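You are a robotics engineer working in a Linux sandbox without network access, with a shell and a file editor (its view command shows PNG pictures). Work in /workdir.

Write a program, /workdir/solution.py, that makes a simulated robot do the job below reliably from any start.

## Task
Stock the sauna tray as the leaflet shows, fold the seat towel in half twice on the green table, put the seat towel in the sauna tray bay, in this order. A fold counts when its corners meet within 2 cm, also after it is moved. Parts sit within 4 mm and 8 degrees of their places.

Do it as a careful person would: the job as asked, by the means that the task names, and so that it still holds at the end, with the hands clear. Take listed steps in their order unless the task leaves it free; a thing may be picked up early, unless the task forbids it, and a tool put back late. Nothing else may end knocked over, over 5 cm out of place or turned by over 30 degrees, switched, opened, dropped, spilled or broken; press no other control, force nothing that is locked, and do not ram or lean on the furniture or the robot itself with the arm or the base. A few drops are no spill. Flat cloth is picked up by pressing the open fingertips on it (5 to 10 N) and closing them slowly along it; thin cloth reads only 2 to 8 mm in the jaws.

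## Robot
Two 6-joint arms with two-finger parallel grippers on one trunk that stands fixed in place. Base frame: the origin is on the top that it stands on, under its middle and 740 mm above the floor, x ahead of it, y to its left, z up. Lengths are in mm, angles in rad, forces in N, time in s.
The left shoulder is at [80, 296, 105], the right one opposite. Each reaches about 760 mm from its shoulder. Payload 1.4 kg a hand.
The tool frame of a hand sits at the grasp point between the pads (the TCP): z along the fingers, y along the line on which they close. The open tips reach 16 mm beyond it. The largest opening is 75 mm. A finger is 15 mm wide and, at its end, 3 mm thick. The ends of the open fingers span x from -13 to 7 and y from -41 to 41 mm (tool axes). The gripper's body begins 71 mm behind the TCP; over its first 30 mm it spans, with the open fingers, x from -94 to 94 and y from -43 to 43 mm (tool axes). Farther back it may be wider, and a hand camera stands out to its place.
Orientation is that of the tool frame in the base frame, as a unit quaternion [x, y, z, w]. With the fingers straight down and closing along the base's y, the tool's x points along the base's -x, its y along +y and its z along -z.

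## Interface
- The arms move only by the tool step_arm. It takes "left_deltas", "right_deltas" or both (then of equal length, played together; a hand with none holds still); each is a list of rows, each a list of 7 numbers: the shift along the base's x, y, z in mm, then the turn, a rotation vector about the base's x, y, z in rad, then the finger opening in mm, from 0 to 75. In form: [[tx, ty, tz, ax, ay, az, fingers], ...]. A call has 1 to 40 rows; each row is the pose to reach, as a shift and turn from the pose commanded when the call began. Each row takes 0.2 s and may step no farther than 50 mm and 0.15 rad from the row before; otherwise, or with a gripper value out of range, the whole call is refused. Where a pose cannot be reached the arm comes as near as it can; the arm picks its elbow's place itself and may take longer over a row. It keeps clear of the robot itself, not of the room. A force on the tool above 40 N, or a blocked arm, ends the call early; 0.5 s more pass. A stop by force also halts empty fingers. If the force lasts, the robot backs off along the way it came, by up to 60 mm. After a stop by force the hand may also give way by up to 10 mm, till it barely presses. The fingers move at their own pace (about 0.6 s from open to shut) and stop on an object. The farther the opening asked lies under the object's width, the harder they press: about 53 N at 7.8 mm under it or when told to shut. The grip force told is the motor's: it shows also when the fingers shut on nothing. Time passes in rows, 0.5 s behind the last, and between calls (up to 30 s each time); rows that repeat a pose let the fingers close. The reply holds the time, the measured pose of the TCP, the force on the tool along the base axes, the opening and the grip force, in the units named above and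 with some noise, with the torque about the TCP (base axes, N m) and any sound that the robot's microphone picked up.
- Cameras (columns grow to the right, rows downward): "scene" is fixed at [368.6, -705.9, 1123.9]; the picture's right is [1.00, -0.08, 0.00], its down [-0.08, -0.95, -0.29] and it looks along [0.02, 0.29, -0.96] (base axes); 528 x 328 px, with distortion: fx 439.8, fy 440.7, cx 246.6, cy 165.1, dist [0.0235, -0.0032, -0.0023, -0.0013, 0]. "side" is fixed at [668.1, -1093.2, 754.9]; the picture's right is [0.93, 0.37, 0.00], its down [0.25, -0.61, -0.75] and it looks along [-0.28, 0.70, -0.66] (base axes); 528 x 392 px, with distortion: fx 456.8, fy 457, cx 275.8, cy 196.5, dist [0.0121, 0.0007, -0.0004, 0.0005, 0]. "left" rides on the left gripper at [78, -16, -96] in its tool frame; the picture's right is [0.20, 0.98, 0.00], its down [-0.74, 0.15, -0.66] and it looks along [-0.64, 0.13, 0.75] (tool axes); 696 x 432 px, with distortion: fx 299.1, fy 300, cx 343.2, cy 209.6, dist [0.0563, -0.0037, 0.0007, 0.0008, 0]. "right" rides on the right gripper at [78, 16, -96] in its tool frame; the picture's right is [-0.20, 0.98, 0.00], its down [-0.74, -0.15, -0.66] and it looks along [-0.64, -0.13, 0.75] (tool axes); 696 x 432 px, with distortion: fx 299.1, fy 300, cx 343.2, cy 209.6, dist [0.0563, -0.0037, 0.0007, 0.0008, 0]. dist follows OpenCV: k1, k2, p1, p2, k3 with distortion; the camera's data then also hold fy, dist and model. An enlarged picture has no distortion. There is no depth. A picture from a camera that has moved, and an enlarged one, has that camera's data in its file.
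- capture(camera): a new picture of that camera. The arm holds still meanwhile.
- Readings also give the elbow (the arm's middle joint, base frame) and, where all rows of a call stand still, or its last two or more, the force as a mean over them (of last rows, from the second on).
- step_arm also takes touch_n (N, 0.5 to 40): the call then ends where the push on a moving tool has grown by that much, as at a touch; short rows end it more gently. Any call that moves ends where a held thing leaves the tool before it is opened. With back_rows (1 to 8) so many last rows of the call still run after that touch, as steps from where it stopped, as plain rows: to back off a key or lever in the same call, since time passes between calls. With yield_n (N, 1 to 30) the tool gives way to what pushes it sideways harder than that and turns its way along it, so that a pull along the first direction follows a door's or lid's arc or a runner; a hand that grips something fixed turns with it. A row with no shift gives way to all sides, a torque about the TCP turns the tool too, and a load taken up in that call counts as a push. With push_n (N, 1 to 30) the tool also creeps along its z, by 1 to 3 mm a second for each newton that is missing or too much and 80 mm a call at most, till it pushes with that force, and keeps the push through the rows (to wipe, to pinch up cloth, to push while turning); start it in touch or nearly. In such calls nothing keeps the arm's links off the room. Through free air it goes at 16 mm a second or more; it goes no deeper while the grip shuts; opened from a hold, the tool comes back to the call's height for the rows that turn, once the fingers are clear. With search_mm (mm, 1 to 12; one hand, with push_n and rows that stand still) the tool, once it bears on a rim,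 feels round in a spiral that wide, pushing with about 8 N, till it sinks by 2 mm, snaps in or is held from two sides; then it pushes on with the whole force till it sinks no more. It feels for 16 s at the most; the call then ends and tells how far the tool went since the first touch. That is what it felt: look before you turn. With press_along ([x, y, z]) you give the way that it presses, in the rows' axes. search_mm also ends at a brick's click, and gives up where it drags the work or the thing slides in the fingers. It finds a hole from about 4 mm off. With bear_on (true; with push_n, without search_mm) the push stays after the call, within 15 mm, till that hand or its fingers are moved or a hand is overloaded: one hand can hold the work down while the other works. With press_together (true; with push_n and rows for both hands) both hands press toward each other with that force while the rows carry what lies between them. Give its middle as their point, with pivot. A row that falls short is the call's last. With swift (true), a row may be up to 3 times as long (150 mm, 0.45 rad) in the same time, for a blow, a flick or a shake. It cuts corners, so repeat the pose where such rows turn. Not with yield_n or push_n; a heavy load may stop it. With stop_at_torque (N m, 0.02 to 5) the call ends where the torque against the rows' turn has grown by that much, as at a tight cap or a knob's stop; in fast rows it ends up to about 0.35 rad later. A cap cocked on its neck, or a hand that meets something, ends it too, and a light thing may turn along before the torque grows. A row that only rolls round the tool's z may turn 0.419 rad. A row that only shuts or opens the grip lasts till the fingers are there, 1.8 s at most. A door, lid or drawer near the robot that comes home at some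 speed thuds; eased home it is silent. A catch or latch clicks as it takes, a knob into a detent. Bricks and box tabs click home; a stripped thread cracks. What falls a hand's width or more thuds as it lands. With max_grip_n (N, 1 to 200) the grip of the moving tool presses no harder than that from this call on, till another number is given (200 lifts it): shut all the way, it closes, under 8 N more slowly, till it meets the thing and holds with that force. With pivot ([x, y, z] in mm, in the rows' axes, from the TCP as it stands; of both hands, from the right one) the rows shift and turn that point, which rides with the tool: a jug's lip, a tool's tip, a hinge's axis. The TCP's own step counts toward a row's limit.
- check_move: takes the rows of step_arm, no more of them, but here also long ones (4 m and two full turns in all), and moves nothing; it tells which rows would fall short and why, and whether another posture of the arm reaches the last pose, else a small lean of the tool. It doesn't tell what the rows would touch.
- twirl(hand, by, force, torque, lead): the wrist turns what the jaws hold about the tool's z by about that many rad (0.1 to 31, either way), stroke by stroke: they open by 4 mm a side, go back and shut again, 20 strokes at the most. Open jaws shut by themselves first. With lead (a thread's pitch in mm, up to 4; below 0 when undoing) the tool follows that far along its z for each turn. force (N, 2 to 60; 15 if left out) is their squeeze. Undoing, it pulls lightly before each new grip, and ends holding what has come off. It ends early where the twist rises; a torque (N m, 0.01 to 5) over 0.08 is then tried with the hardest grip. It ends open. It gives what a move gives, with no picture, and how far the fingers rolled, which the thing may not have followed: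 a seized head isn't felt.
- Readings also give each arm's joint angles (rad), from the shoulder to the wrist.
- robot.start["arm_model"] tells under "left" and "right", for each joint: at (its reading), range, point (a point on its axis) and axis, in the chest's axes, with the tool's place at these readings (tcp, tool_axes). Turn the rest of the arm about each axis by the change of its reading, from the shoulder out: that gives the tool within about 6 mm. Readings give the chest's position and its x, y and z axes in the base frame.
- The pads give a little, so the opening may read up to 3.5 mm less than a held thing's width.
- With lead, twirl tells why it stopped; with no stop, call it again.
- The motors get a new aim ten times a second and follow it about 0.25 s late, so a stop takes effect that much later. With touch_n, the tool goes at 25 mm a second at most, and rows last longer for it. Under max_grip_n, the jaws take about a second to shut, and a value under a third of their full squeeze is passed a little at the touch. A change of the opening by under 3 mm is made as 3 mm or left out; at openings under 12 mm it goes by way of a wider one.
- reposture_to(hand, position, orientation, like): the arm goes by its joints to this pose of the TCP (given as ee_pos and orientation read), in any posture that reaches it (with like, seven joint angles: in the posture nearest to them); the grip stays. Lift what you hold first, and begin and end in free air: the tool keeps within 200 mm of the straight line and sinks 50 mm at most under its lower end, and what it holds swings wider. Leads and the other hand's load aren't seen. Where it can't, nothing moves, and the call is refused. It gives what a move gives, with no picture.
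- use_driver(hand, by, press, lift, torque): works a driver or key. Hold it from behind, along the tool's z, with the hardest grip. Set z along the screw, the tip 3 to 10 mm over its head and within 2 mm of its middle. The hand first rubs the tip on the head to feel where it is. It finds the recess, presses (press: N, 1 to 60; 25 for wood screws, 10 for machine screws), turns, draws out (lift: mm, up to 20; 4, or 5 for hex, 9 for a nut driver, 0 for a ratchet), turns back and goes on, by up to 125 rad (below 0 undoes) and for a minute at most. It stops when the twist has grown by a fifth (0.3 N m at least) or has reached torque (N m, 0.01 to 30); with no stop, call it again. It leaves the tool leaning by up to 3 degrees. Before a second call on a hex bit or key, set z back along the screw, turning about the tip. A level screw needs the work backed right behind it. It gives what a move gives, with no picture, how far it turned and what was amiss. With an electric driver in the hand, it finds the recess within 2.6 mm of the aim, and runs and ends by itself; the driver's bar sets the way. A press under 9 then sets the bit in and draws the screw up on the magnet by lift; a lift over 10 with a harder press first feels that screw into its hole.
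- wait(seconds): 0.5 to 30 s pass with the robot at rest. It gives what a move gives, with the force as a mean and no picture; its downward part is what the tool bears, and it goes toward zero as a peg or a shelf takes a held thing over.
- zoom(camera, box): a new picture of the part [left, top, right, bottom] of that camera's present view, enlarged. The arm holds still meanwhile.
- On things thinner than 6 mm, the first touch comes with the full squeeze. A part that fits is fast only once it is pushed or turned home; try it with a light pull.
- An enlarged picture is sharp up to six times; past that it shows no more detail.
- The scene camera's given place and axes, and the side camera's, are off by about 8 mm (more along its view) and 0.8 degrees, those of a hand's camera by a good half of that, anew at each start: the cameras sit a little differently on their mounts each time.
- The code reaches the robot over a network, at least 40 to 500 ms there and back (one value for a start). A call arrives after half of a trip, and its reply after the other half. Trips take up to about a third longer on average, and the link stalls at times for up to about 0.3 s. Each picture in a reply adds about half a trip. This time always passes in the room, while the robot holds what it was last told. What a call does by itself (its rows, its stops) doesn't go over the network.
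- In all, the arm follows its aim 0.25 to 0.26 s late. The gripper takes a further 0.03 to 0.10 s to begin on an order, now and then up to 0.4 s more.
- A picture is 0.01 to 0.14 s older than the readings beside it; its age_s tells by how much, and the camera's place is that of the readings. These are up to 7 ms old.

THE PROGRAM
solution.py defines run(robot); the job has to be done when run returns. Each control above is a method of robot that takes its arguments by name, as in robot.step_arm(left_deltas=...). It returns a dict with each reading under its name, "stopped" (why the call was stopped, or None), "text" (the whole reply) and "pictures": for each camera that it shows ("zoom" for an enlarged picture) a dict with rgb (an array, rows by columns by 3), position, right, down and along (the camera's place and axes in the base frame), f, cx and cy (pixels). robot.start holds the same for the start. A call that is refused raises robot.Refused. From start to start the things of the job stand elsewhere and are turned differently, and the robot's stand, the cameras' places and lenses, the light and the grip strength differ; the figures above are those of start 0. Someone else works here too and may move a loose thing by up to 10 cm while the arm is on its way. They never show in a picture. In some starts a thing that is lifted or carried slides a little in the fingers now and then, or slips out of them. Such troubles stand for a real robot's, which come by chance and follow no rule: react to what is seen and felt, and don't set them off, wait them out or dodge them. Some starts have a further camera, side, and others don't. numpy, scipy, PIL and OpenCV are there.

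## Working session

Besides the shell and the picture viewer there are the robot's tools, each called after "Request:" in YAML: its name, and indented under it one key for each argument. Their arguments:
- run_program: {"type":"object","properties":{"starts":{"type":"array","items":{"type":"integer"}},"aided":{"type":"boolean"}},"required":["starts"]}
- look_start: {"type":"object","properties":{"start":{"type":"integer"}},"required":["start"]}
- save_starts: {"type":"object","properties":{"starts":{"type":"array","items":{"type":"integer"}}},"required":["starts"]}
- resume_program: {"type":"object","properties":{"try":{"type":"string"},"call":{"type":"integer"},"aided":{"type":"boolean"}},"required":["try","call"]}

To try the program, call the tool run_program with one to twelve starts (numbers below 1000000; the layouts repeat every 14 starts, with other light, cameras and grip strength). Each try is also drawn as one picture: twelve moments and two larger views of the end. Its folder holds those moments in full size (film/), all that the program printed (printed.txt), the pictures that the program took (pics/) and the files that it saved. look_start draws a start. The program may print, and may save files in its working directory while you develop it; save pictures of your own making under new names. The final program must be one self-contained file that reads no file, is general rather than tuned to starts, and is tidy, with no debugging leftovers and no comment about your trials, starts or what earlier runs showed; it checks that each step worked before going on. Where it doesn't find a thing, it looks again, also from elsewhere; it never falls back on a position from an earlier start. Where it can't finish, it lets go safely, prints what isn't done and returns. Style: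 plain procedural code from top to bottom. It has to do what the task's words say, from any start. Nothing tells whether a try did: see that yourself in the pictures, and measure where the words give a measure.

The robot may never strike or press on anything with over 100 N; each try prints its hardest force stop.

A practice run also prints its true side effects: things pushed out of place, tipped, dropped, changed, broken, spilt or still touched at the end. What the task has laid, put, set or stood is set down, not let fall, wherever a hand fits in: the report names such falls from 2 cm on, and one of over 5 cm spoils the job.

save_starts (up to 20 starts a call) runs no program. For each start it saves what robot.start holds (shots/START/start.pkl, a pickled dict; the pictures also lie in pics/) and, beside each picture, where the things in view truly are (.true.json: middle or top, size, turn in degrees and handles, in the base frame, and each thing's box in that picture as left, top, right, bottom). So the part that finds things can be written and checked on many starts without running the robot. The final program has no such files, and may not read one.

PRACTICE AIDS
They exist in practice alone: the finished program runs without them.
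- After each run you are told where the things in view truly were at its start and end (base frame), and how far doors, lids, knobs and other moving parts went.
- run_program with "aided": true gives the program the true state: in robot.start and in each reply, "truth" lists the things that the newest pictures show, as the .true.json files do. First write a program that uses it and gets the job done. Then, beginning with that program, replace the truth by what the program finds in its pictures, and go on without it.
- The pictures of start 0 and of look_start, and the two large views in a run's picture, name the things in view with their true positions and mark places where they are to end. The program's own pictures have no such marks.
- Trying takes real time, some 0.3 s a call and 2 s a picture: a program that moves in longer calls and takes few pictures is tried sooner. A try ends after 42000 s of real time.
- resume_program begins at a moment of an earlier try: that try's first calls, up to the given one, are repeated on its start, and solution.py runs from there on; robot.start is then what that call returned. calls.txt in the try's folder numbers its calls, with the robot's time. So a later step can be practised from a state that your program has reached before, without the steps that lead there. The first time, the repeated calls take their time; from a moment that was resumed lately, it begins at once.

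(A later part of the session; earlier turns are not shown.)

```bash
cd /workdir && cat dev/src/90_cloth.py
```

```text
# ---------------------------------------------------------------- seeing the towel

TOWEL_SIDES, TOWEL_THICKNESS = np.array([335.0, 390.0]), 5.0


def towel_outline(job, views, layers=1):
    """The outline that all the views allow the towel, anticlockwise: rows 2 mm apart of x, y, z and if it is a true edge."""
    origin, size, maps = np.array([-150, -750]), (950, 1150), []
    for view in views:
        mask, blind = towel_mask(job, view)
        masks = 255 * np.dstack([mask | blind, blind, cv2.dilate(blind, np.ones((9, 9)), borderValue=1)])
        for height in (0.3, layers + 0.3):
            plane = view.lens @ (inv(view.pose) @ shift(*origin, height * TOWEL_THICKNESS))[:3, [0, 1, 3]]
            maps.append(cv2.warpPerspective(masks, plane, size, flags=cv2.WARP_INVERSE_MAP | cv2.INTER_LINEAR, borderValue=(255,) * 3) > 127)
    possible, blind, doubtful = np.moveaxis(np.all(maps, 0), 2, 0)
    outlines = cv2.findContours(np.uint8(patches(possible & ~blind, 3) > 0), cv2.RETR_EXTERNAL, cv2.CHAIN_APPROX_NONE)[0]
    cells = max(outlines, key=cv2.contourArea, default=np.zeros((0, 1, 2)))[::-1, 0]
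    if len(cells) < 80:
        raise Trouble("the towel is not to be seen")
    rows = np.c_[cv2.blur(np.float32(cells), (1, 3)) + origin, np.full(len(cells), layers * TOWEL_THICKNESS), ~doubtful[cells[:, 1], cells[:, 0]]]
    along = np.r_[0, np.cumsum(norm(np.diff(rows[:, :2], axis=0), axis=1))]
    return np.stack([np.interp(np.arange(0, along[-1], 2), along, column) for column in rows.T], 1)


def corner_at(edge, index):
    """The corner near a point of the outline: its place, its two edges' directions, and how far each runs straight."""
    lines, runs = [], []
    for way in (-1, 1):
        rows = edge[(index + way * np.arange(6, 110)) % len(edge)]
        dx, dy, x, y = cv2.fitLine(np.float32(rows[:20, :2]), cv2.DIST_HUBER, 0, 0.01, 0.01)[:, 0]
        start, direction = np.array([x, y, rows[0, 2]]), np.array([dx, dy, 0]) * np.sign((rows[19] - rows[0])[:2] @ [dx, dy])
        off = norm(np.cross(rows[:, :3] - start, direction), axis=1)
        lines.append((start, direction))
        runs.append(12 + 2 * np.cumprod((off < 3 + 0.2 * np.arange(len(rows))) & (rows[:, 3] > 0.5)).sum())
    (a, along_a), (b, along_b) = lines
    point = a + along_a * np.linalg.lstsq(np.c_[along_a, -along_b], b - a, rcond=None)[0][0]
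    inward = unit(np.cross([0, 0, 1], edge[(index + 14) % len(edge), :3] - edge[index - 14, :3]))
    square = abs(along_a @ along_b) < 0.35 and norm(point - edge[index, :3]) < 12 and min(runs) > 35
    return SimpleNamespace(point=point if square else edge[index, :3], index=index, square=square, runs=np.array(runs),
                           layers=round(point[2] / TOWEL_THICKNESS), edges=np.array([along_a, along_b]),
                           inward=unit(along_a + along_b) if square else inward,
                           merit=square - 2 * abs(along_a @ along_b) + min(*runs, 80) / 80)


def farthest(edge, direction):
    """The corner that sticks out most in a direction."""
    return corner_at(edge, np.where(edge[:, 3] > 0.5, edge[:, :3] @ direction, -np.inf).argmax())


def tips_of(edge):
    """The corners of the outline, the most like a corner of the towel's own first."""
    back, ahead = unit(edge[:, :3] - np.roll(edge, 12, 0)[:, :3]), unit(np.roll(edge, -12, 0)[:, :3] - edge[:, :3])
    bend = np.arctan2(np.cross(back, ahead)[:, 2], (back * ahead).sum(1)) * (edge[:, 3] > 0.5)
    peaks = np.flatnonzero((bend > 0.7) & (bend == np.max([np.roll(bend, k) for k in range(-15, 16)], 0)))
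    return sorted((corner_at(edge, index) for index in peaks), key=lambda tip: -tip.merit)


# ---------------------------------------------------------------- handling cloth

TIP_LENGTH = 16.0
PRESS = {"push_n": 7, "press_along": [0, 0, -1]}
YAW_PLAY = np.array([0, 0.15, -0.15, 0.3, -0.3])
# The least opening that the shut fingers read with so many sheets of the towel between them.
LEAST_GAP = {1: 1.0, 2: 3.0, 4: 8.3}


def within_reach(job, hand, poses, leans=np.arange(0, 1.8, 0.02)):
    """Joint readings for the poses, each tipped outward as far as it takes to reach it."""
    places = poses[..., None, :3, 3]
    outward = shift(*np.moveaxis(places, -1, 0)) @ turn(2, heading(places - arm_foot(hand)))
    q = joints_for(job, hand, outward @ turn(1, -leans) @ inv(outward) @ poses[..., None, :, :])
    first = np.minimum(joint_room(q, 4), 0.08).argmax(-1)
    return np.take_along_axis(q, first[..., None, None], -2)[..., 0, :]


def both_hands(stops):
    """Stops that are given for the left hand, with their mirror image for the right."""
    return {hand: np.array(stops, float) * [1, -side, 1, -side, 1] for hand, side in SIDE.items()}


def overlook(job, hand, points):
    """Take a hand's camera to where it sees as many of the points as it can, from as steeply above as it can."""
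    near = np.clip(0.7 * norm(np.ptp(points, axis=0)), 220, 380)
    postures = viewpoints(job, hand, points.mean(0), near, near + 240, points)
    score = outlook(true_links(job, hand, postures)[3] @ mount(job, hand), points) - 0.03 * abs(postures - joints_now(job, hand)).sum(1)
    travel(job, hand, postures[(score + job.rng.uniform(0, 0.05, len(score))).argmax()], 14)


def roomiest(job, xs, ys, yaws, stops):
    """Of these frames on the table, one near the middle in which the hands have room at their stops: x, y, z, heading, tilt."""
    places, room = grid(xs, ys, yaws), 15
    frames = shift(places[:, 0], places[:, 1], 0) @ turn(2, places[:, 2])
    for hand in SIDE:
        for *point, yaw, tilt in stops[hand]:
            q = joints_for(job, hand, frames @ tool_at(point, yaw, tilt))
            room = np.minimum(room, own_clearance(job, hand, q, 30, solids_but(job))[0])
    return frames[(room - abs(places - places.mean(0)) @ [0.1, 0.1, 30]).argmax()]


def press_down(job, hand, pose, opening):
    """Bring the open fingers down to about this pose, till they press on what lies there."""
    follow(job, {hand: straight(job, hand, shift(0, 0, 32) @ pose, shift(0, 0, 14) @ pose)}, 10, {hand: opening})
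    settle(job, hand, shift(0, 0, 14) @ pose, 1.5, 2)
    for rows in (8, 4, 4, 4):
        height = tool_now(job, hand)[2, 3]
        set_fingers(job, hand, [opening] * rows, **PRESS)
        if height - tool_now(job, hand)[2, 3] < 1.5:
            break


def feel_table(job, hand, places):
    """Touch the table at one of the places that the hand's camera shows to be bare, and correct the arm's height by that."""
    overlook(job, hand, places)
    view = look(job, hand)
    note_room(job, view)
    bare = sample(cv2.blur(np.float32(likeness(view, "table") > 0.6) * (1 - view.hidden), (41, 41)), project(view, places)[:, None])[:, 0]
    poses = tool_at(places + [0, 0, TIP_LENGTH], heading(places - arm_foot(hand)), 0)
    above = joints_for(job, hand, shift(0, 0, 45) @ poses)
    best = (300 * bare + np.minimum(clearance(job, hand, above, 14, solids_but(job)), 40) - 0.1 * norm(places - places.mean(0), axis=1)).argmax()
    travel(job, hand, above[best])
    press_down(job, hand, poses[best], 14)
    job.arms[hand].errors[8] -= np.clip(tool_now(job, hand)[2, 3] - TIP_LENGTH, -9, 9)
    follow(job, {hand: straight(job, hand, shift(0, 0, 70) @ poses[best])})


def prepare_desk(job):
    """Look round the table in front of the robot, learn the left arm's errors, and choose where to work.

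    The towel is spread on the desk, and folded on the bench; the x of both frames points away from the robot.
    """
    overlook(job, "right", places_round((300, 120), 150, 150))
    note_room(job, look(job, "right"))
    calibrate_left(job, np.array([330, -150, 0]))
    job.wall_foot = job.wall_foot[::4]
    feel_table(job, "left", places_round((200, 70), 120, 20))
    job.towel = None
    place_frames(job)


def place_frames(job):
    job.desk = roomiest(job, np.arange(130, 171, 10), np.arange(-160, -79, 10), [0.1, 0.2, 0.3],
                        {"left": [(70, 150, 16, -2.5, 0), (310, 170, 40, -1.05, 0.3)],
                         "right": [(70, -150, 16, -1.4, 0), (310, -170, 40, 1.05, 0.3)]})
    job.bench = roomiest(job, np.arange(107, 148, 10), np.arange(-115, -44, 10), np.arange(-0.54, -0.33, 0.05),
                         {"left": [(10, 10, 27, -0.93, 0), (24, 180, 16, -2.45, 0), (315, 185, 37, -0.69, 0.55)],
                          "right": [(313, 22, 27, 0.17, 0), (24, 15, 16, 2.98, 0), (311, 10, 37, 0.16, 0.38)]})


def holds_cloth(job, hand, sheets=1):
    return LEAST_GAP[sheets] < gap(job, hand) < 35 and job.arms[hand].opening == 0


def glide(job, goals, step=22):
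    """Move along straight lines through each hand's poses, if there is room."""
    paths, bodies = {}, {hand: np.vstack(body_now(job, hand))[None] for hand in SIDE}
    for hand, poses in goals.items():
        corners = [tool_now(job, hand), *poses]
        paths[hand] = within_reach(job, hand, np.vstack([blend(a, b, 8) for a, b in zip(corners, corners[1:])]))
        room, bodies[hand] = own_clearance(job, hand, paths[hand], gap(job, hand), solids_but(job))
        room = np.minimum(room, (bodies[hand][..., 2] - bodies[hand][..., 3]).min(-1))
        if room.min() < min(room[0], 0) - 3:
            raise Trouble(f"no room for the {hand} arm to move the towel")
    between = apart(bodies["left"], bodies["right"])
    if between.min() < -ARM_GAP:
        raise Trouble("the arms would meet")
    follow(job, paths, step)


def draw(job, goals, step=22):
    """Glide with the cloth in the fingers."""
    glide(job, goals, step)
    if not all(holds_cloth(job, hand, job.arms[hand].sheets) for hand in goals):
        raise Trouble("the towel slipped out of the fingers")


def sweep(job, ways, step=22):
    """Take the cloth through each hand's stops: x, y, z, heading and tilt in the desk's frame."""
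    draw(job, {hand: job.desk @ tool_at(stops[:, :3], *stops[:, 3:].T) for hand, stops in ways.items()}, step)


def plan_pinches(job, hand, tip, yaws, depth, further=0):
    """Ways to pinch the cloth so deep inside a tip of its outline, the best first; the first headings are liked best.

    The inner fingertip pins the cloth. The outer one runs along the table and scoops the edge up against it,
    for which the hand leans more as the fingers close. The pin may lie further along the closing line.
    """
    pressed = 2.7 * tip.layers
    openings = np.r_[np.linspace(min(depth + further + 20, 75), 13 + tip.layers, 7 + 2 * tip.layers), 2.5 * tip.layers][:, None]
    sway = np.minimum(pressed / openings, 0.16 * tip.layers)
    rank, tilt = grid(np.arange(len(yaws)), np.arange(0, 0.81, 0.1)).T
    pins = tool_at((tip.point + depth * tip.inward) * [1, 1, 0], np.take(yaws, rank.astype(int)), tilt)
    side = np.sign(pins[:, :3, 1] @ tip.inward)
    poses = shift(0, 0, pressed + 7 * np.sin(tilt)) @ pins @ shift(0, side * further, 0) @ turn(0, -side * sway)
    poses = poses @ shift(0, -side * openings / 2, -TIP_LENGTH)
    q = joints_for(job, hand, shift(0, 0, [[8], [45], [8]]) @ poses[[0, 0, -1]])
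    room = np.min([clearance(job, hand, postures, opening, solids_but(job))
                   for postures, opening in zip(q, [openings[0, 0], 75, openings[-1, 0]])], 0)
    score = np.where(room > 0, np.minimum(room, 6) - 8 * tilt - 0.7 * rank, -np.inf)
    if not np.isfinite(score.max()):
        raise Trouble(f"the {hand} hand has no room to pinch the towel")
    order = best_few(score, len(score))
    return [SimpleNamespace(hand=hand, tip=tip, yaw=yaws[int(rank[i])], poses=poses[:, i], openings=openings[:, 0], score=score[i])
            for i in order[np.sort(np.unique(rank[order], return_index=True)[1])]]


def across(direction):
    """Headings at which the fingers close about along a direction, the truest first."""
    return heading(direction) + grid([0, -0.35, 0.35, -0.7, 0.7], [-np.pi / 2, np.pi / 2]).sum(1)


def pinch(job, plan):
    """Press the open fingertips on the cloth and close them along it.

    The plan gains the grip: the pose in which the shut fingers stand on the cloth as it lay.
    """
    hand, start = plan.hand, plan.poses[0]
    press_down(job, hand, start, plan.openings[0])
    plan.grip = shift(*(tool_now(job, hand) - start)[:2, 3], 0) @ plan.poses[-1]
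    play(job, {hand: reachable(job, hand, plan.poses[:-1] @ inv(start) @ tool_now(job, hand))}, {hand: plan.openings[:-1]}, **PRESS)
    play(job, {hand: reachable(job, hand, plan.poses[[-1] * 3] @ inv(plan.poses[-2]) @ tool_now(job, hand))}, {hand: 0}, max_grip_n=200)
    if job.reading[hand + "_grasp_force"] < 32:
        for force in (40, 200):
            set_fingers(job, hand, [0], max_grip_n=force)


def let_down(job, inwards):
    """Open the fingers outward, clear of the lower layers, so that the corners fall flat; then lift the hands off."""
    openings, poses = np.linspace(14, 44, 4), {}
    for hand, inward in inwards.items():
        tool = tool_now(job, hand)
        way = -np.sign(inward @ tool[:3, 1]) * tool[:3, 1]
        poses[hand] = shift(*np.outer(way * [1, 1, -1] + [0, 0, 0.15], (openings - 4) / 2)) @ tool
    play(job, {hand: within_reach(job, hand, path) for hand, path in poses.items()}, dict.fromkeys(inwards, openings))
    glide(job, {hand: [shift(0, 0, 20) @ path[-1] @ shift(0, 0, -50)] for hand, path in poses.items()}, 14)


def release(job, hand):
    """Lower any cloth in the fingers to the table, open them and lift them off."""
    tool = tool_now(job, hand)
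    if holds_cloth(job, hand) and tool[2, 3] > 45:
        with suppress(Trouble):
            glide(job, {hand: [tool_at([*tool[:2, 3], 32 + ground(job, tool[:3, 3])], heading(tool[:3, 1]) - np.pi / 2, 0)]}, 14)
    if job.arms[hand].opening < 20:
        set_fingers(job, hand, [20, 30, 40])
    if tool_now(job, hand)[2, 3] < 80:
        follow(job, {hand: within_reach(job, hand, shift(0, 0, np.arange(0, 76, 15)) @ tool_now(job, hand))}, 15)


def towel_outlines(job, layers=1):
    """Outlines of the towel by the scene camera, then with one hand's camera added after the other, then by these alone."""
    for hand in SIDE:
        park(job, hand)
    views = [view_towel(job)]
    for hand in ("right", "left"):
        edge = towel_outline(job, views, layers)
        yield edge
        overlook(job, hand, edge[::20, :3] + 20 * unit(edge[::20, :3] - edge[:, :3].mean(0)))
        views.append(look(job, hand))
        note_room(job, views[-1])
        park(job, hand)
    yield towel_outline(job, views, layers)
    yield towel_outline(job, views[1:], layers)


def nearby_tip(job, hand, tip, layers):
    """A tip of the towel as the camera of a hand that stands close to it sees it."""
    edge = towel_outline(job, [look(job, hand)], layers)
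    away = norm(edge[:, :3] - tip.point, axis=1)
    closer = corner_at(edge, np.where((edge[:, 3] > 0.5) & (away < 55), edge[:, :3] @ tip.inward + 0.25 * away, np.inf).argmin())
    if away[closer.index] > 45:
        raise Trouble("the towel is no longer where it was")
    return closer if closer.square or not tip.square or edge[away < 25, 3].all() else tip


def closer_look(job, hand, tip, yaw):
    """Take a hand, from above, to where it could pinch a tip of the towel. Gives the tip as its camera sees it from there."""
    if not holds_cloth(job, OTHER[hand]):
        park(job, OTHER[hand])
    way = within_reach(job, hand, shift(0, 0, [45, 60, 75, 90, 105]) @ plan_pinches(job, hand, tip, yaw + YAW_PLAY, 33)[0].poses[0])
    room = clearance(job, hand, way, 75, solids_but(job))
    way = way[:np.cumprod(room > min(room[0], 15) - 1).sum()]
    travel(job, hand, way[-1], 75)
    follow(job, {hand: np.vstack([joints_now(job, hand), way[::-1]])})
    return nearby_tip(job, hand, tip, tip.layers)


def take_tip(job, hand, tip, yaw, sheets=1):
    """Pinch the towel by a tip of its outline, till so many sheets are felt in the fingers. Gives the plan that worked."""
    for depth in np.array([26, 33, 40]) + 5 * tip.layers:
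        tip = closer_look(job, hand, tip, yaw)
        plan = plan_pinches(job, hand, tip, yaw + YAW_PLAY, depth, 21 * (sheets > 1))[0]
        pinch(job, plan)
        if holds_cloth(job, hand, sheets):
            job.arms[hand].sheets = sheets
            return plan
        release(job, hand)
    raise Trouble("the fingers missed the towel")
```

```bash
cd /workdir && cat dev/src/92_spreading.py
```

```text
# ---------------------------------------------------------------- spreading the towel

# Where over the desk the towel hangs, the left hand's heading there, and the rolls that a hand may take on the way.
HANG_X, HANG_Z, HANG_YAW = 75, 410, -1.05
ROLLS = np.linspace(-1.9, 1.9, 13)


def desk_place(job, hand):
    return (inv(job.desk) @ tool_now(job, hand))[:3, 3]


def half_span(job):
    return norm(desk_place(job, "left") - desk_place(job, "right")) / 2


def edge_frame(tips):
    """The frame on the table midway between the left and right hand's tips; x is square to the edge, ahead of the hands."""
    left, right = tips["left"].point, tips["right"].point
    return shift(*(left + right)[:2] / 2, 0) @ turn(2, heading(left - right) - np.pi / 2)


def corners_of(edge, frame, end):
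    """For each hand, the outline's corner on its side, at the frame's near end (-1) or far end (1)."""
    return {hand: farthest(edge, frame[:3, :3] @ [end, -SIDE[hand], 0]) for hand in SIDE}


def span(tips):
    return norm(tips["left"].point - tips["right"].point)


def unlike_hem(edge, tips, first, second):
    """How unlike a short edge of the towel the outline is, from one of its tips on to another."""
    steps = [(tip.index - first.index) % len(edge) for tip in (second, *tips)]
    return min(abs(2 * steps[0] - TOWEL_SIDES[0]) / 25, 2) + 0.8 * min(sum(0 < step < steps[0] for step in steps), 2)


def hoist_costs(job, places):
    """The ways to lift the towel from each hand's place to where it hangs, in steps at which the hands may roll.

    Gives each hand's poses by step and roll, and what the best way on costs by step and both hands' rolls.
    """
    flat = {hand: complex(*apply(inv(job.desk), place[None])[0, :2]) for hand, place in places.items()}
    middle, share = np.mean(list(flat.values())) + 1e-6, np.clip(np.arange(-2, 13) / 12, 0, 1)
    poses, own, bodies = {}, dict.fromkeys(SIDE, np.zeros((1, 1))), {hand: np.vstack(body_now(job, hand))[None, None] for hand in SIDE}
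    for hand, place in places.items():
        offset = flat[hand] - middle
        way = middle + share * (HANG_X - middle) + offset * (-SIDE[hand] * 1j * min(abs(offset), 125) / offset) ** share
        points = apply(job.desk, np.c_[way.real, way.imag, np.linspace(place[2] + 35, HANG_Z, len(share))])[:, None]
        yaws = heading(points - arm_foot(hand)) + ROLLS
        poses[hand] = tool_at(points, yaws, 0)
        room, bodies[hand] = own_clearance(job, hand, within_reach(job, hand, poses[hand]), 5, solids_but(job))
        astray = yaws - heading(job.desk[:3, 0]) + SIDE[hand] * HANG_YAW
        own[hand] = np.maximum(12 - room, 0) ** 2 + astray ** 2 * (0.1 + 100 * (share[:, None] == 1))
    bodies = [np.broadcast_to(body, (len(share), *body.shape[1:])) for body in bodies.values()]
    between = np.array([apart(left[:, None], right) for left, right in zip(*bodies)])
    costs = own["left"][:, :, None] + own["right"][:, None] + np.maximum(ARM_GAP + 16 - between, 0) ** 2
    for step in reversed(range(len(share) - 1)):
        costs[step] += cv2.erode(costs[step + 1], None)
    return poses, costs


def nearest_roll(poses, tool):
    return (poses[0, :, :3, 1] @ tool[:3, 1]).argmax()


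def hoist(job, hands):
    """Lift the towel till it hangs from the hands, which roll on the way so as to keep apart."""
    poses, costs = hoist_costs(job, {hand: tool_now(job, hand)[:3, 3] for hand in hands})
    rolls = [[nearest_roll(poses[hand], tool_now(job, hand)) if hand in hands else 0 for hand in SIDE]]
    cells = np.argwhere(costs[0] >= 0)
    for cost in costs[1:]:
        rolls.append(cells[np.where(abs(cells - rolls[-1]).max(1) < 2, cost.ravel(), np.inf).argmin()])
    draw(job, {hand: poses[hand][np.arange(len(costs)), roll] for hand, roll in zip(SIDE, np.transpose(rolls)) if hand in hands}, 30)


def pinches_in_reach(job, hand, edge, tips):
    """For each tip at or close to which the hand has room to pinch: the tip, what it is worth, and the ways to pinch it."""
    for tip in tips:
        for aside in (0, 14, -14, 24, -24):
            with suppress(Trouble):
                spot = corner_at(edge, (tip.index + aside) % len(edge))
                plans = plan_pinches(job, hand, spot, across(spot.inward), 31)
                if plans[0].score > 0:
                    yield tip, 0.3 * tip.merit - 0.02 * abs(aside) + job.rng.uniform(0, 0.3), plans
                    break


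def best_together(job, lefts, rights):
    """The score of the best two of these pinches from which the hands can lift the towel, and the two."""
    poses, costs = hoist_costs(job, {plan.hand: plan.poses[-1, :3, 3] for plan in (lefts[0], rights[0])})
    rolls, bodies = [], []
    for hand, plans in zip(SIDE, (lefts, rights)):
        rolls.append([nearest_roll(poses[hand], plan.poses[-1]) for plan in plans])
        tools = shift(0, 0, [0, 60 * (hand == "right")]) @ [plan.poses[[-1, 0]] for plan in plans]
        bodies.append(own_clearance(job, hand, joints_for(job, hand, tools), 40, [])[1].reshape(len(plans), -1, 4))
    cost = costs[0][np.ix_(*rolls)] + 3 * np.maximum(ARM_GAP + 16 - apart(bodies[0][:, None], bodies[1]), 0) ** 2
    scores = 0.07 * np.add.outer([plan.score for plan in lefts], [plan.score for plan in rights]) - cost / 200
    i, j = np.unravel_index(scores.argmax(), scores.shape)
    return scores[i, j], [lefts[i], rights[j]]


def choose_pinches(job, edge):
    """A pinch for each hand, most likely at the two ends of a short edge; or for one hand if no two can be made."""
    found, pairs = tips_of(edge), []
    options = {hand: list(pinches_in_reach(job, hand, edge, found[:8])) for hand in SIDE}
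    choices = [(merit + 0.07 * plans[0].score - 5, plans[:1]) for hand in SIDE for _, merit, plans in options[hand]]
    for (left, left_merit, lefts), (right, right_merit, rights) in product(*options.values()):
        tips = {"left": lefts[0].tip, "right": rights[0].tip}
        askew = np.arccos(edge_frame(tips)[:3, 0] @ job.desk[:3, 0])
        unlike = min(unlike_hem(edge, found, left, right), unlike_hem(edge, found, right, left))
        if span(tips) > 170 and askew < 2:
            pairs.append((left_merit + right_merit - 0.2 * askew - unlike, lefts, rights))
    for merit, lefts, rights in sorted(pairs, key=lambda pair: -pair[0])[:8]:
        score, plans = best_together(job, lefts, rights)
        choices.append((merit + score, plans))
    if not choices:
        raise Trouble("the towel lies out of reach")
    return max(choices, key=lambda choice: choice[0])[1]


def stretch(job):
    """Part the hands till the cloth that hangs from them holds them back. Gives half their distance."""
    lags = []
    while half_span(job) < 250 and (len(lags) < 2 or lags[-1] < 7):
        wanted = half_span(job) + 14
        sweep(job, both_hands([(HANG_X, wanted, HANG_Z, HANG_YAW, 0)]), 8)
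        lags.append(wanted - half_span(job))
    sweep(job, both_hands([(HANG_X, half_span(job) - sum(lags[-2:]) - 6, HANG_Z, HANG_YAW, 0)]))
    return half_span(job)


def lay_out(job, hands):
    """Let the towel hang from the hands, and draw it away from the robot so that its lower part trails on the table.

    The length for which there is no room goes into a pleat, and the held edge comes to lie flat beyond that.
    If it is longer than a short edge, it is laid aside, so that the towel's right edge can be taken next.
    """
    hoist(job, hands)
    half = min(stretch(job), 175) if len(hands) == 2 else 0
    stops = [(HANG_X, 385, 0), (190, 335, 0), (275, 285, 0), (285, 200, 0.1), (220, 90, 0.2), (235, 50, 0.3), (290, 34, 0.3)]
    ways = both_hands([(x, half, z, HANG_YAW, tilt) for x, z, tilt in stops])
    if 2 * half > TOWEL_SIDES[0]:
        ways["left"][3:, :2] = [(240, 200), (170, 220), (140, 225), (130, 230)]
        ways["right"][3:, :2] = [(275, -90), (255, 20), (250, 45), (250, 60)]
    sweep(job, {hand: ways[hand] for hand in hands})
    let_down(job, {hand: job.desk[:3, :3] @ [-1, SIDE[hand], 0] for hand in hands})


def free_hands(job, lifted=45):
    """Lay out what the hands have lifted of the towel so high, with one hand if both can't; let go, and park the arms."""
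    hands = sorted((hand for hand in SIDE if tool_now(job, hand)[2, 3] > lifted), key=lambda hand: gap(job, hand))
    for count in (2, 1, 0, 0):
        hands = [hand for hand in hands if holds_cloth(job, hand)][:count]
        for step, hand in product((release, park), SIDE):
            job.arms[hand].sheets = 1
            if hand not in hands:
                with suppress(Trouble):
                    step(job, hand)
        if hands:
            with suppress(Trouble):
                lay_out(job, hands)


def spread(job):
    """Lay the towel out till a short edge lies straight, with both its corners flat, towards the robot. Gives the corners."""
    for attempt in range(7):
        for edge in islice(towel_outlines(job), 2):
            corners = corners_of(edge, job.desk, -1)
            hem = inv(job.desk) @ edge_frame(corners)
            if (attempt and all(corner.square and corner.runs.min() > 50 for corner in corners.values())
                    and abs(span(corners) - TOWEL_SIDES[0]) < 18 and hem[0, 0] > 0.9 and hem[0, 3] < 160):
                return corners
        try:
            plans = choose_pinches(job, edge)
            for plan in plans:
                take_tip(job, plan.hand, plan.tip, plan.yaw)
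            lay_out(job, [plan.hand for plan in plans])
        except Trouble as trouble:
            print(f"Trying again: {trouble}.")
            free_hands(job, 0)
    raise Trouble("the towel would not lie flat")
```

```bash
cd /workdir && cat dev/src/40_arms.py; cat dev/dry.py; cat dev/x9.py; grep -H "STACK fold1" runs/070*/log.txt | cut -c1-140
```

```text
# ---------------------------------------------------------------- the real arms and their cameras

class Trouble(Exception):
    """A step did not work."""


# An arm's errors: offsets of its six joints, a shift of its foot, and a shift and turn of its camera about the fingers.
ERROR_SPREAD = np.repeat([0.012, 0.04, 4, 0.6, 0.005], 3)
MID_POSTURE = np.array([-0.2, 0.07, 1.73, 1.34, 1.57, -0.2])


def foot_shift(hand, errors):
    """The foot's shift, reckoned so that the joints' offsets leave the tool in place in the middle of its reach."""
    drift = links(hand, MID_POSTURE + errors[:6])[3] - links(hand, MID_POSTURE)[3]
    return shift(*errors[6:9] - drift[:3, 3])


def true_links(job, hand, q):
    errors = job.arms[hand].errors
    return foot_shift(hand, errors) @ np.array(links(hand, q + errors[:6]))


def joints_for(job, hand, T):
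    """The joint readings at which the tool truly has this pose."""
    errors = job.arms[hand].errors
    return inverse_kinematics(hand, inv(foot_shift(hand, errors)) @ T) - errors[:6]


def joints_now(job, hand):
    return np.delete(job.reading[hand + "_joint angles"], 2)


def tool_now(job, hand):
    return true_links(job, hand, joints_now(job, hand))[3]


def mount(job, hand):
    return to_pose(job.arms[hand].errors[9:]) @ job.arms[hand].mount


def gap(job, hand):
    return job.reading[hand + "_finger_gap"]


def holding(job):
    """Whether the right hand's opening still fits the part that it took."""
    return job.load is not None and job.load.width - 6 < gap(job, "right") < job.load.width + 3


def body_now(job, hand):
    """The convex pieces of an arm as it stands."""
    *arm, tool = true_links(job, hand, joints_now(job, hand))
    pieces = [moved(T, balls) for T, balls in zip(arm, LINK_SPHERES)] + [moved(shift(*arm_foot(hand)), FOOT_SPHERES)]
    return [moved(tool, balls) for balls in hand_spheres(hand, gap(job, hand))] + pieces


def play(job, paths, openings=None, **options):
    """Run paths of joint readings, one row for each posture. Gives why they were stopped, if they were."""
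    count = len(next(iter(paths.values())))
    for first in range(0, count, 20):
        rows = {}
        for hand, path in paths.items():
            start, poses = links(hand, joints_now(job, hand))[3], links(hand, path[first:first + 20])[3]
            fingers = np.broadcast_to((openings or {}).get(hand, job.arms[hand].opening), count)[first:first + 20]
            rows[hand] = np.c_[poses[:, :3, 3] - start[:3, 3], to_vector(poses @ inv(start))[:, 3:], fingers]
            job.arms[hand].opening = fingers[-1]
        lead = int(max(max(norm(row[0, :3]) / 48, norm(row[0, 3:6]) / 0.14) for row in rows.values()))
        ramp = np.c_[np.outer(np.arange(1, lead + 1) / (lead + 1), np.ones(6)), np.ones(lead)]
        deltas = {hand + "_deltas": np.vstack([ramp * row[0], row]).tolist() for hand, row in rows.items()}
        try:
            job.reading = job.robot.step_arm(**deltas, **options)
        except job.robot.Refused as refusal:
            raise Trouble(f"the robot refused a move ({refusal})") from None
        if job.load and not holding(job):
            raise Trouble(f"the {job.load.name} slipped in the fingers")
        if job.reading["stopped"]:
            return job.reading["stopped"]
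    return None


def paced(paths, step):
    """The paths in as many even rows as it takes for no tool to go faster than step in a row."""
    length = 0
    for hand, path in paths.items():
        poses = links(hand, path)[3]
        moves = to_vector(inv(poses[:-1]) @ poses[1:])
        turns = np.maximum(norm(moves[:, 3:], axis=1), 0.7 * abs(np.diff(path, axis=0)).max(1))
        length = np.maximum(length, np.maximum(norm(moves[:, :3], axis=1), 320 * turns) + 1e-6)
    along = np.r_[0, np.cumsum(length)]
    at = np.linspace(0, along[-1], int(along[-1] / step) + 2)[1:]
    return {hand: np.stack([np.interp(at, along, joint) for joint in path.T], 1) for hand, path in paths.items()}


def reachable(job, hand, poses):
    """The joint path through these tool poses."""
    path = joints_for(job, hand, poses)
    if np.maximum(joint_room(path), joint_room(path + [0, 0, 0.2, 0, 0, 0])).min() < -0.02:
        raise Trouble(f"the {hand} hand can't reach along its way")
    return path


def straight(job, hand, *goals):
    """The joint path that takes the tool along straight lines through these poses."""
    corners = [tool_now(job, hand), *goals]
    return reachable(job, hand, np.vstack([blend(a, b, 12) for a, b in zip(corners, corners[1:])]))


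def follow(job, paths, step=30, openings=None):
    """Go along joint paths on which nothing should be met."""
    stopped = play(job, paced(paths, step), openings)
    if stopped:
        raise Trouble(f"the arm {stopped.split(';')[0]}")
    for hand, path in paths.items():
        if norm((true_links(job, hand, path[-1])[3] - tool_now(job, hand))[:3, 3]) > 30:
            raise Trouble(f"the {hand} arm fell short of its goal")


def settle(job, hand, goal, tolerance=0.8, tries=4):
    """Make up for the joints' friction till the tool stands at the goal."""
    for _ in range(tries):
        error = to_vector(inv(goal) @ tool_now(job, hand))
        if max(norm(error[:3]), 80 * norm(error[3:])) < tolerance:
            break
        follow(job, {hand: straight(job, hand, goal)}, 15)


def set_fingers(job, hand, openings, **options):
    openings = np.atleast_1d(openings)
    return play(job, {hand: np.tile(joints_now(job, hand), (len(openings), 1))}, {hand: openings}, **options)


def look(job, camera, points=None):
    """A view from a camera, enlarged on the points if there are any, with its true pose and the robot masked out."""
    whole = job.cameras[camera]
    if points is None:
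        view = make_view(job.robot.capture(camera=camera)["pictures"][camera], whole.green, 0.13)
    else:
        whole.pose = job.scene_pose if camera == "scene" else tool_now(job, camera) @ mount(job, camera)
        pixels = np.clip(project(whole, points), 0, whole.size)
        half = whole.size / 2 * np.clip((np.ptp(pixels, axis=0) / whole.size).max(), 1 / 6, 1)
        middle = np.clip((pixels.min(0) + pixels.max(0)) / 2, half, whole.size - half)
        box = np.clip(np.r_[middle - half, middle + half], 0, np.tile(whole.size, 2)).tolist()
        view = make_view(job.robot.zoom(camera=camera, box=box)["pictures"]["zoom"], whole.green, 0.13)
    view.pose = job.scene_pose if camera == "scene" else tool_now(job, camera) @ mount(job, camera)
    if points is not None:
        view.scale = view.lens[0, 0] / norm(np.mean(points, 0) - view.pose[:3, 3])
    directions = unit(grid(*[(-1, 0, 1)] * 3))
    for hand in SIDE:
        pieces = body_now(job, hand)
        for balls in pieces[:5] if hand == camera else pieces:
            margin = 1.5 if hand == camera else 10
            hide(view, (balls[:, None, :3] + (balls[:, None, 3:] + margin) * directions).reshape(-1, 3))
    return view
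# kinematic stand-in for the robot: no pictures, arms go where told
exec(open('/workdir/dev/load.py').read())
def dry(job,verbose=True):
    G=globals()
    def play(job,paths,openings=None,**o):
        job.reading=dict(job.reading); b={h:np.vstack(body_now(job,h))[None] for h in SIDE}; rs=[]
        for h,p in paths.items():
            op=np.broadcast_to((openings or {}).get(h,job.arms[h].opening),len(p))[-1]; job.arms[h].opening=op
            r,w=own_clearance(job,h,p,max(op,4),solids_but(job,'towel')); b[h]=w; job.room=min(getattr(job,'room',99),r.min())
            q=p[-1]
            if 'push_n' in o and len(set(np.round(p[:,0],6)))==1: q=joints_for(job,h,shift(0,0,min(0,24-true_links(job,h,q)[3][2,3]))@true_links(job,h,q)[3])
            job.reading[h+'_joint angles']=np.insert(q,2,0); job.reading[h+'_finger_gap']=op or job.dry_gap; job.reading[h+'_grasp_force']=55
            T=tool_now(job,h); rs.append('%s %s lean %.0f room %.0f'%(h[0],T[:3,3].round(),np.degrees(np.arccos(-T[2,2])),r.min()))
        job.pair=min(getattr(job,'pair',99),apart(b['left'],b['right']).min())
        if verbose: print(len(p),' | '.join(rs),'pair %.0f'%apart(b['left'],b['right']).min())
    G['play']=play; job.dry_gap=4.3
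def rect(T,sx,sy,layers):
    c=apply(T,np.array([[0,-sy/2,0],[sx,-sy/2,0],[sx,sy/2,0],[0,sy/2,0.]])); 
    P=np.vstack([np.linspace(a,b,int(norm(b-a)/2),endpoint=False) for a,b in zip(c,np.roll(c,-1,0))]); P[:,2]=5*layers
    return np.c_[P,np.ones(len(P))]

def _main(robot):
    job=_auto(robot); job.folds=2
    out=unit((tool_now(job,'right')-tool_now(job,'left'))[:3,3]*[1,1,0])
    draw(job,{h:[shift(*-20*out)@tool_now(job,h)] for h in SIDE},5)
    rec=_pk.load(open('/workdir/runs/066_start136/rec.pkl','rb'))
    corner=[e[2] for e in rec['events'] if e[0]=='corner' and e[1]==719][-1]
    station=true_links(job,'right',np.delete(rec['calls'][717][2]['right_joint angles'],2))[3]
    smooth_fold(job,-out,corner,station)
    inspect_fold(job)
runs/070_start146/log.txt:435 t916 STACK fold1 top-bottom near 8 3 10 far 2 4 6
runs/070_start147/log.txt:390 t626 STACK fold1 top-bottom near 6 8 13 far 4 1 7
runs/070_start149/log.txt:481 t825 STACK fold1 top-bottom near 12 1 16 far 5 3 6
runs/070_start150/log.txt:724 t1277 STACK fold1 top-bottom near 5 3 5 far 5 4 5
runs/070_start151/log.txt:378 t720 STACK fold1 top-bottom near 6 9 13 far 3 3 5
runs/070_start153/log.txt:409 t736 STACK fold1 top-bottom near 6 7 9 far 4 5 4
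```

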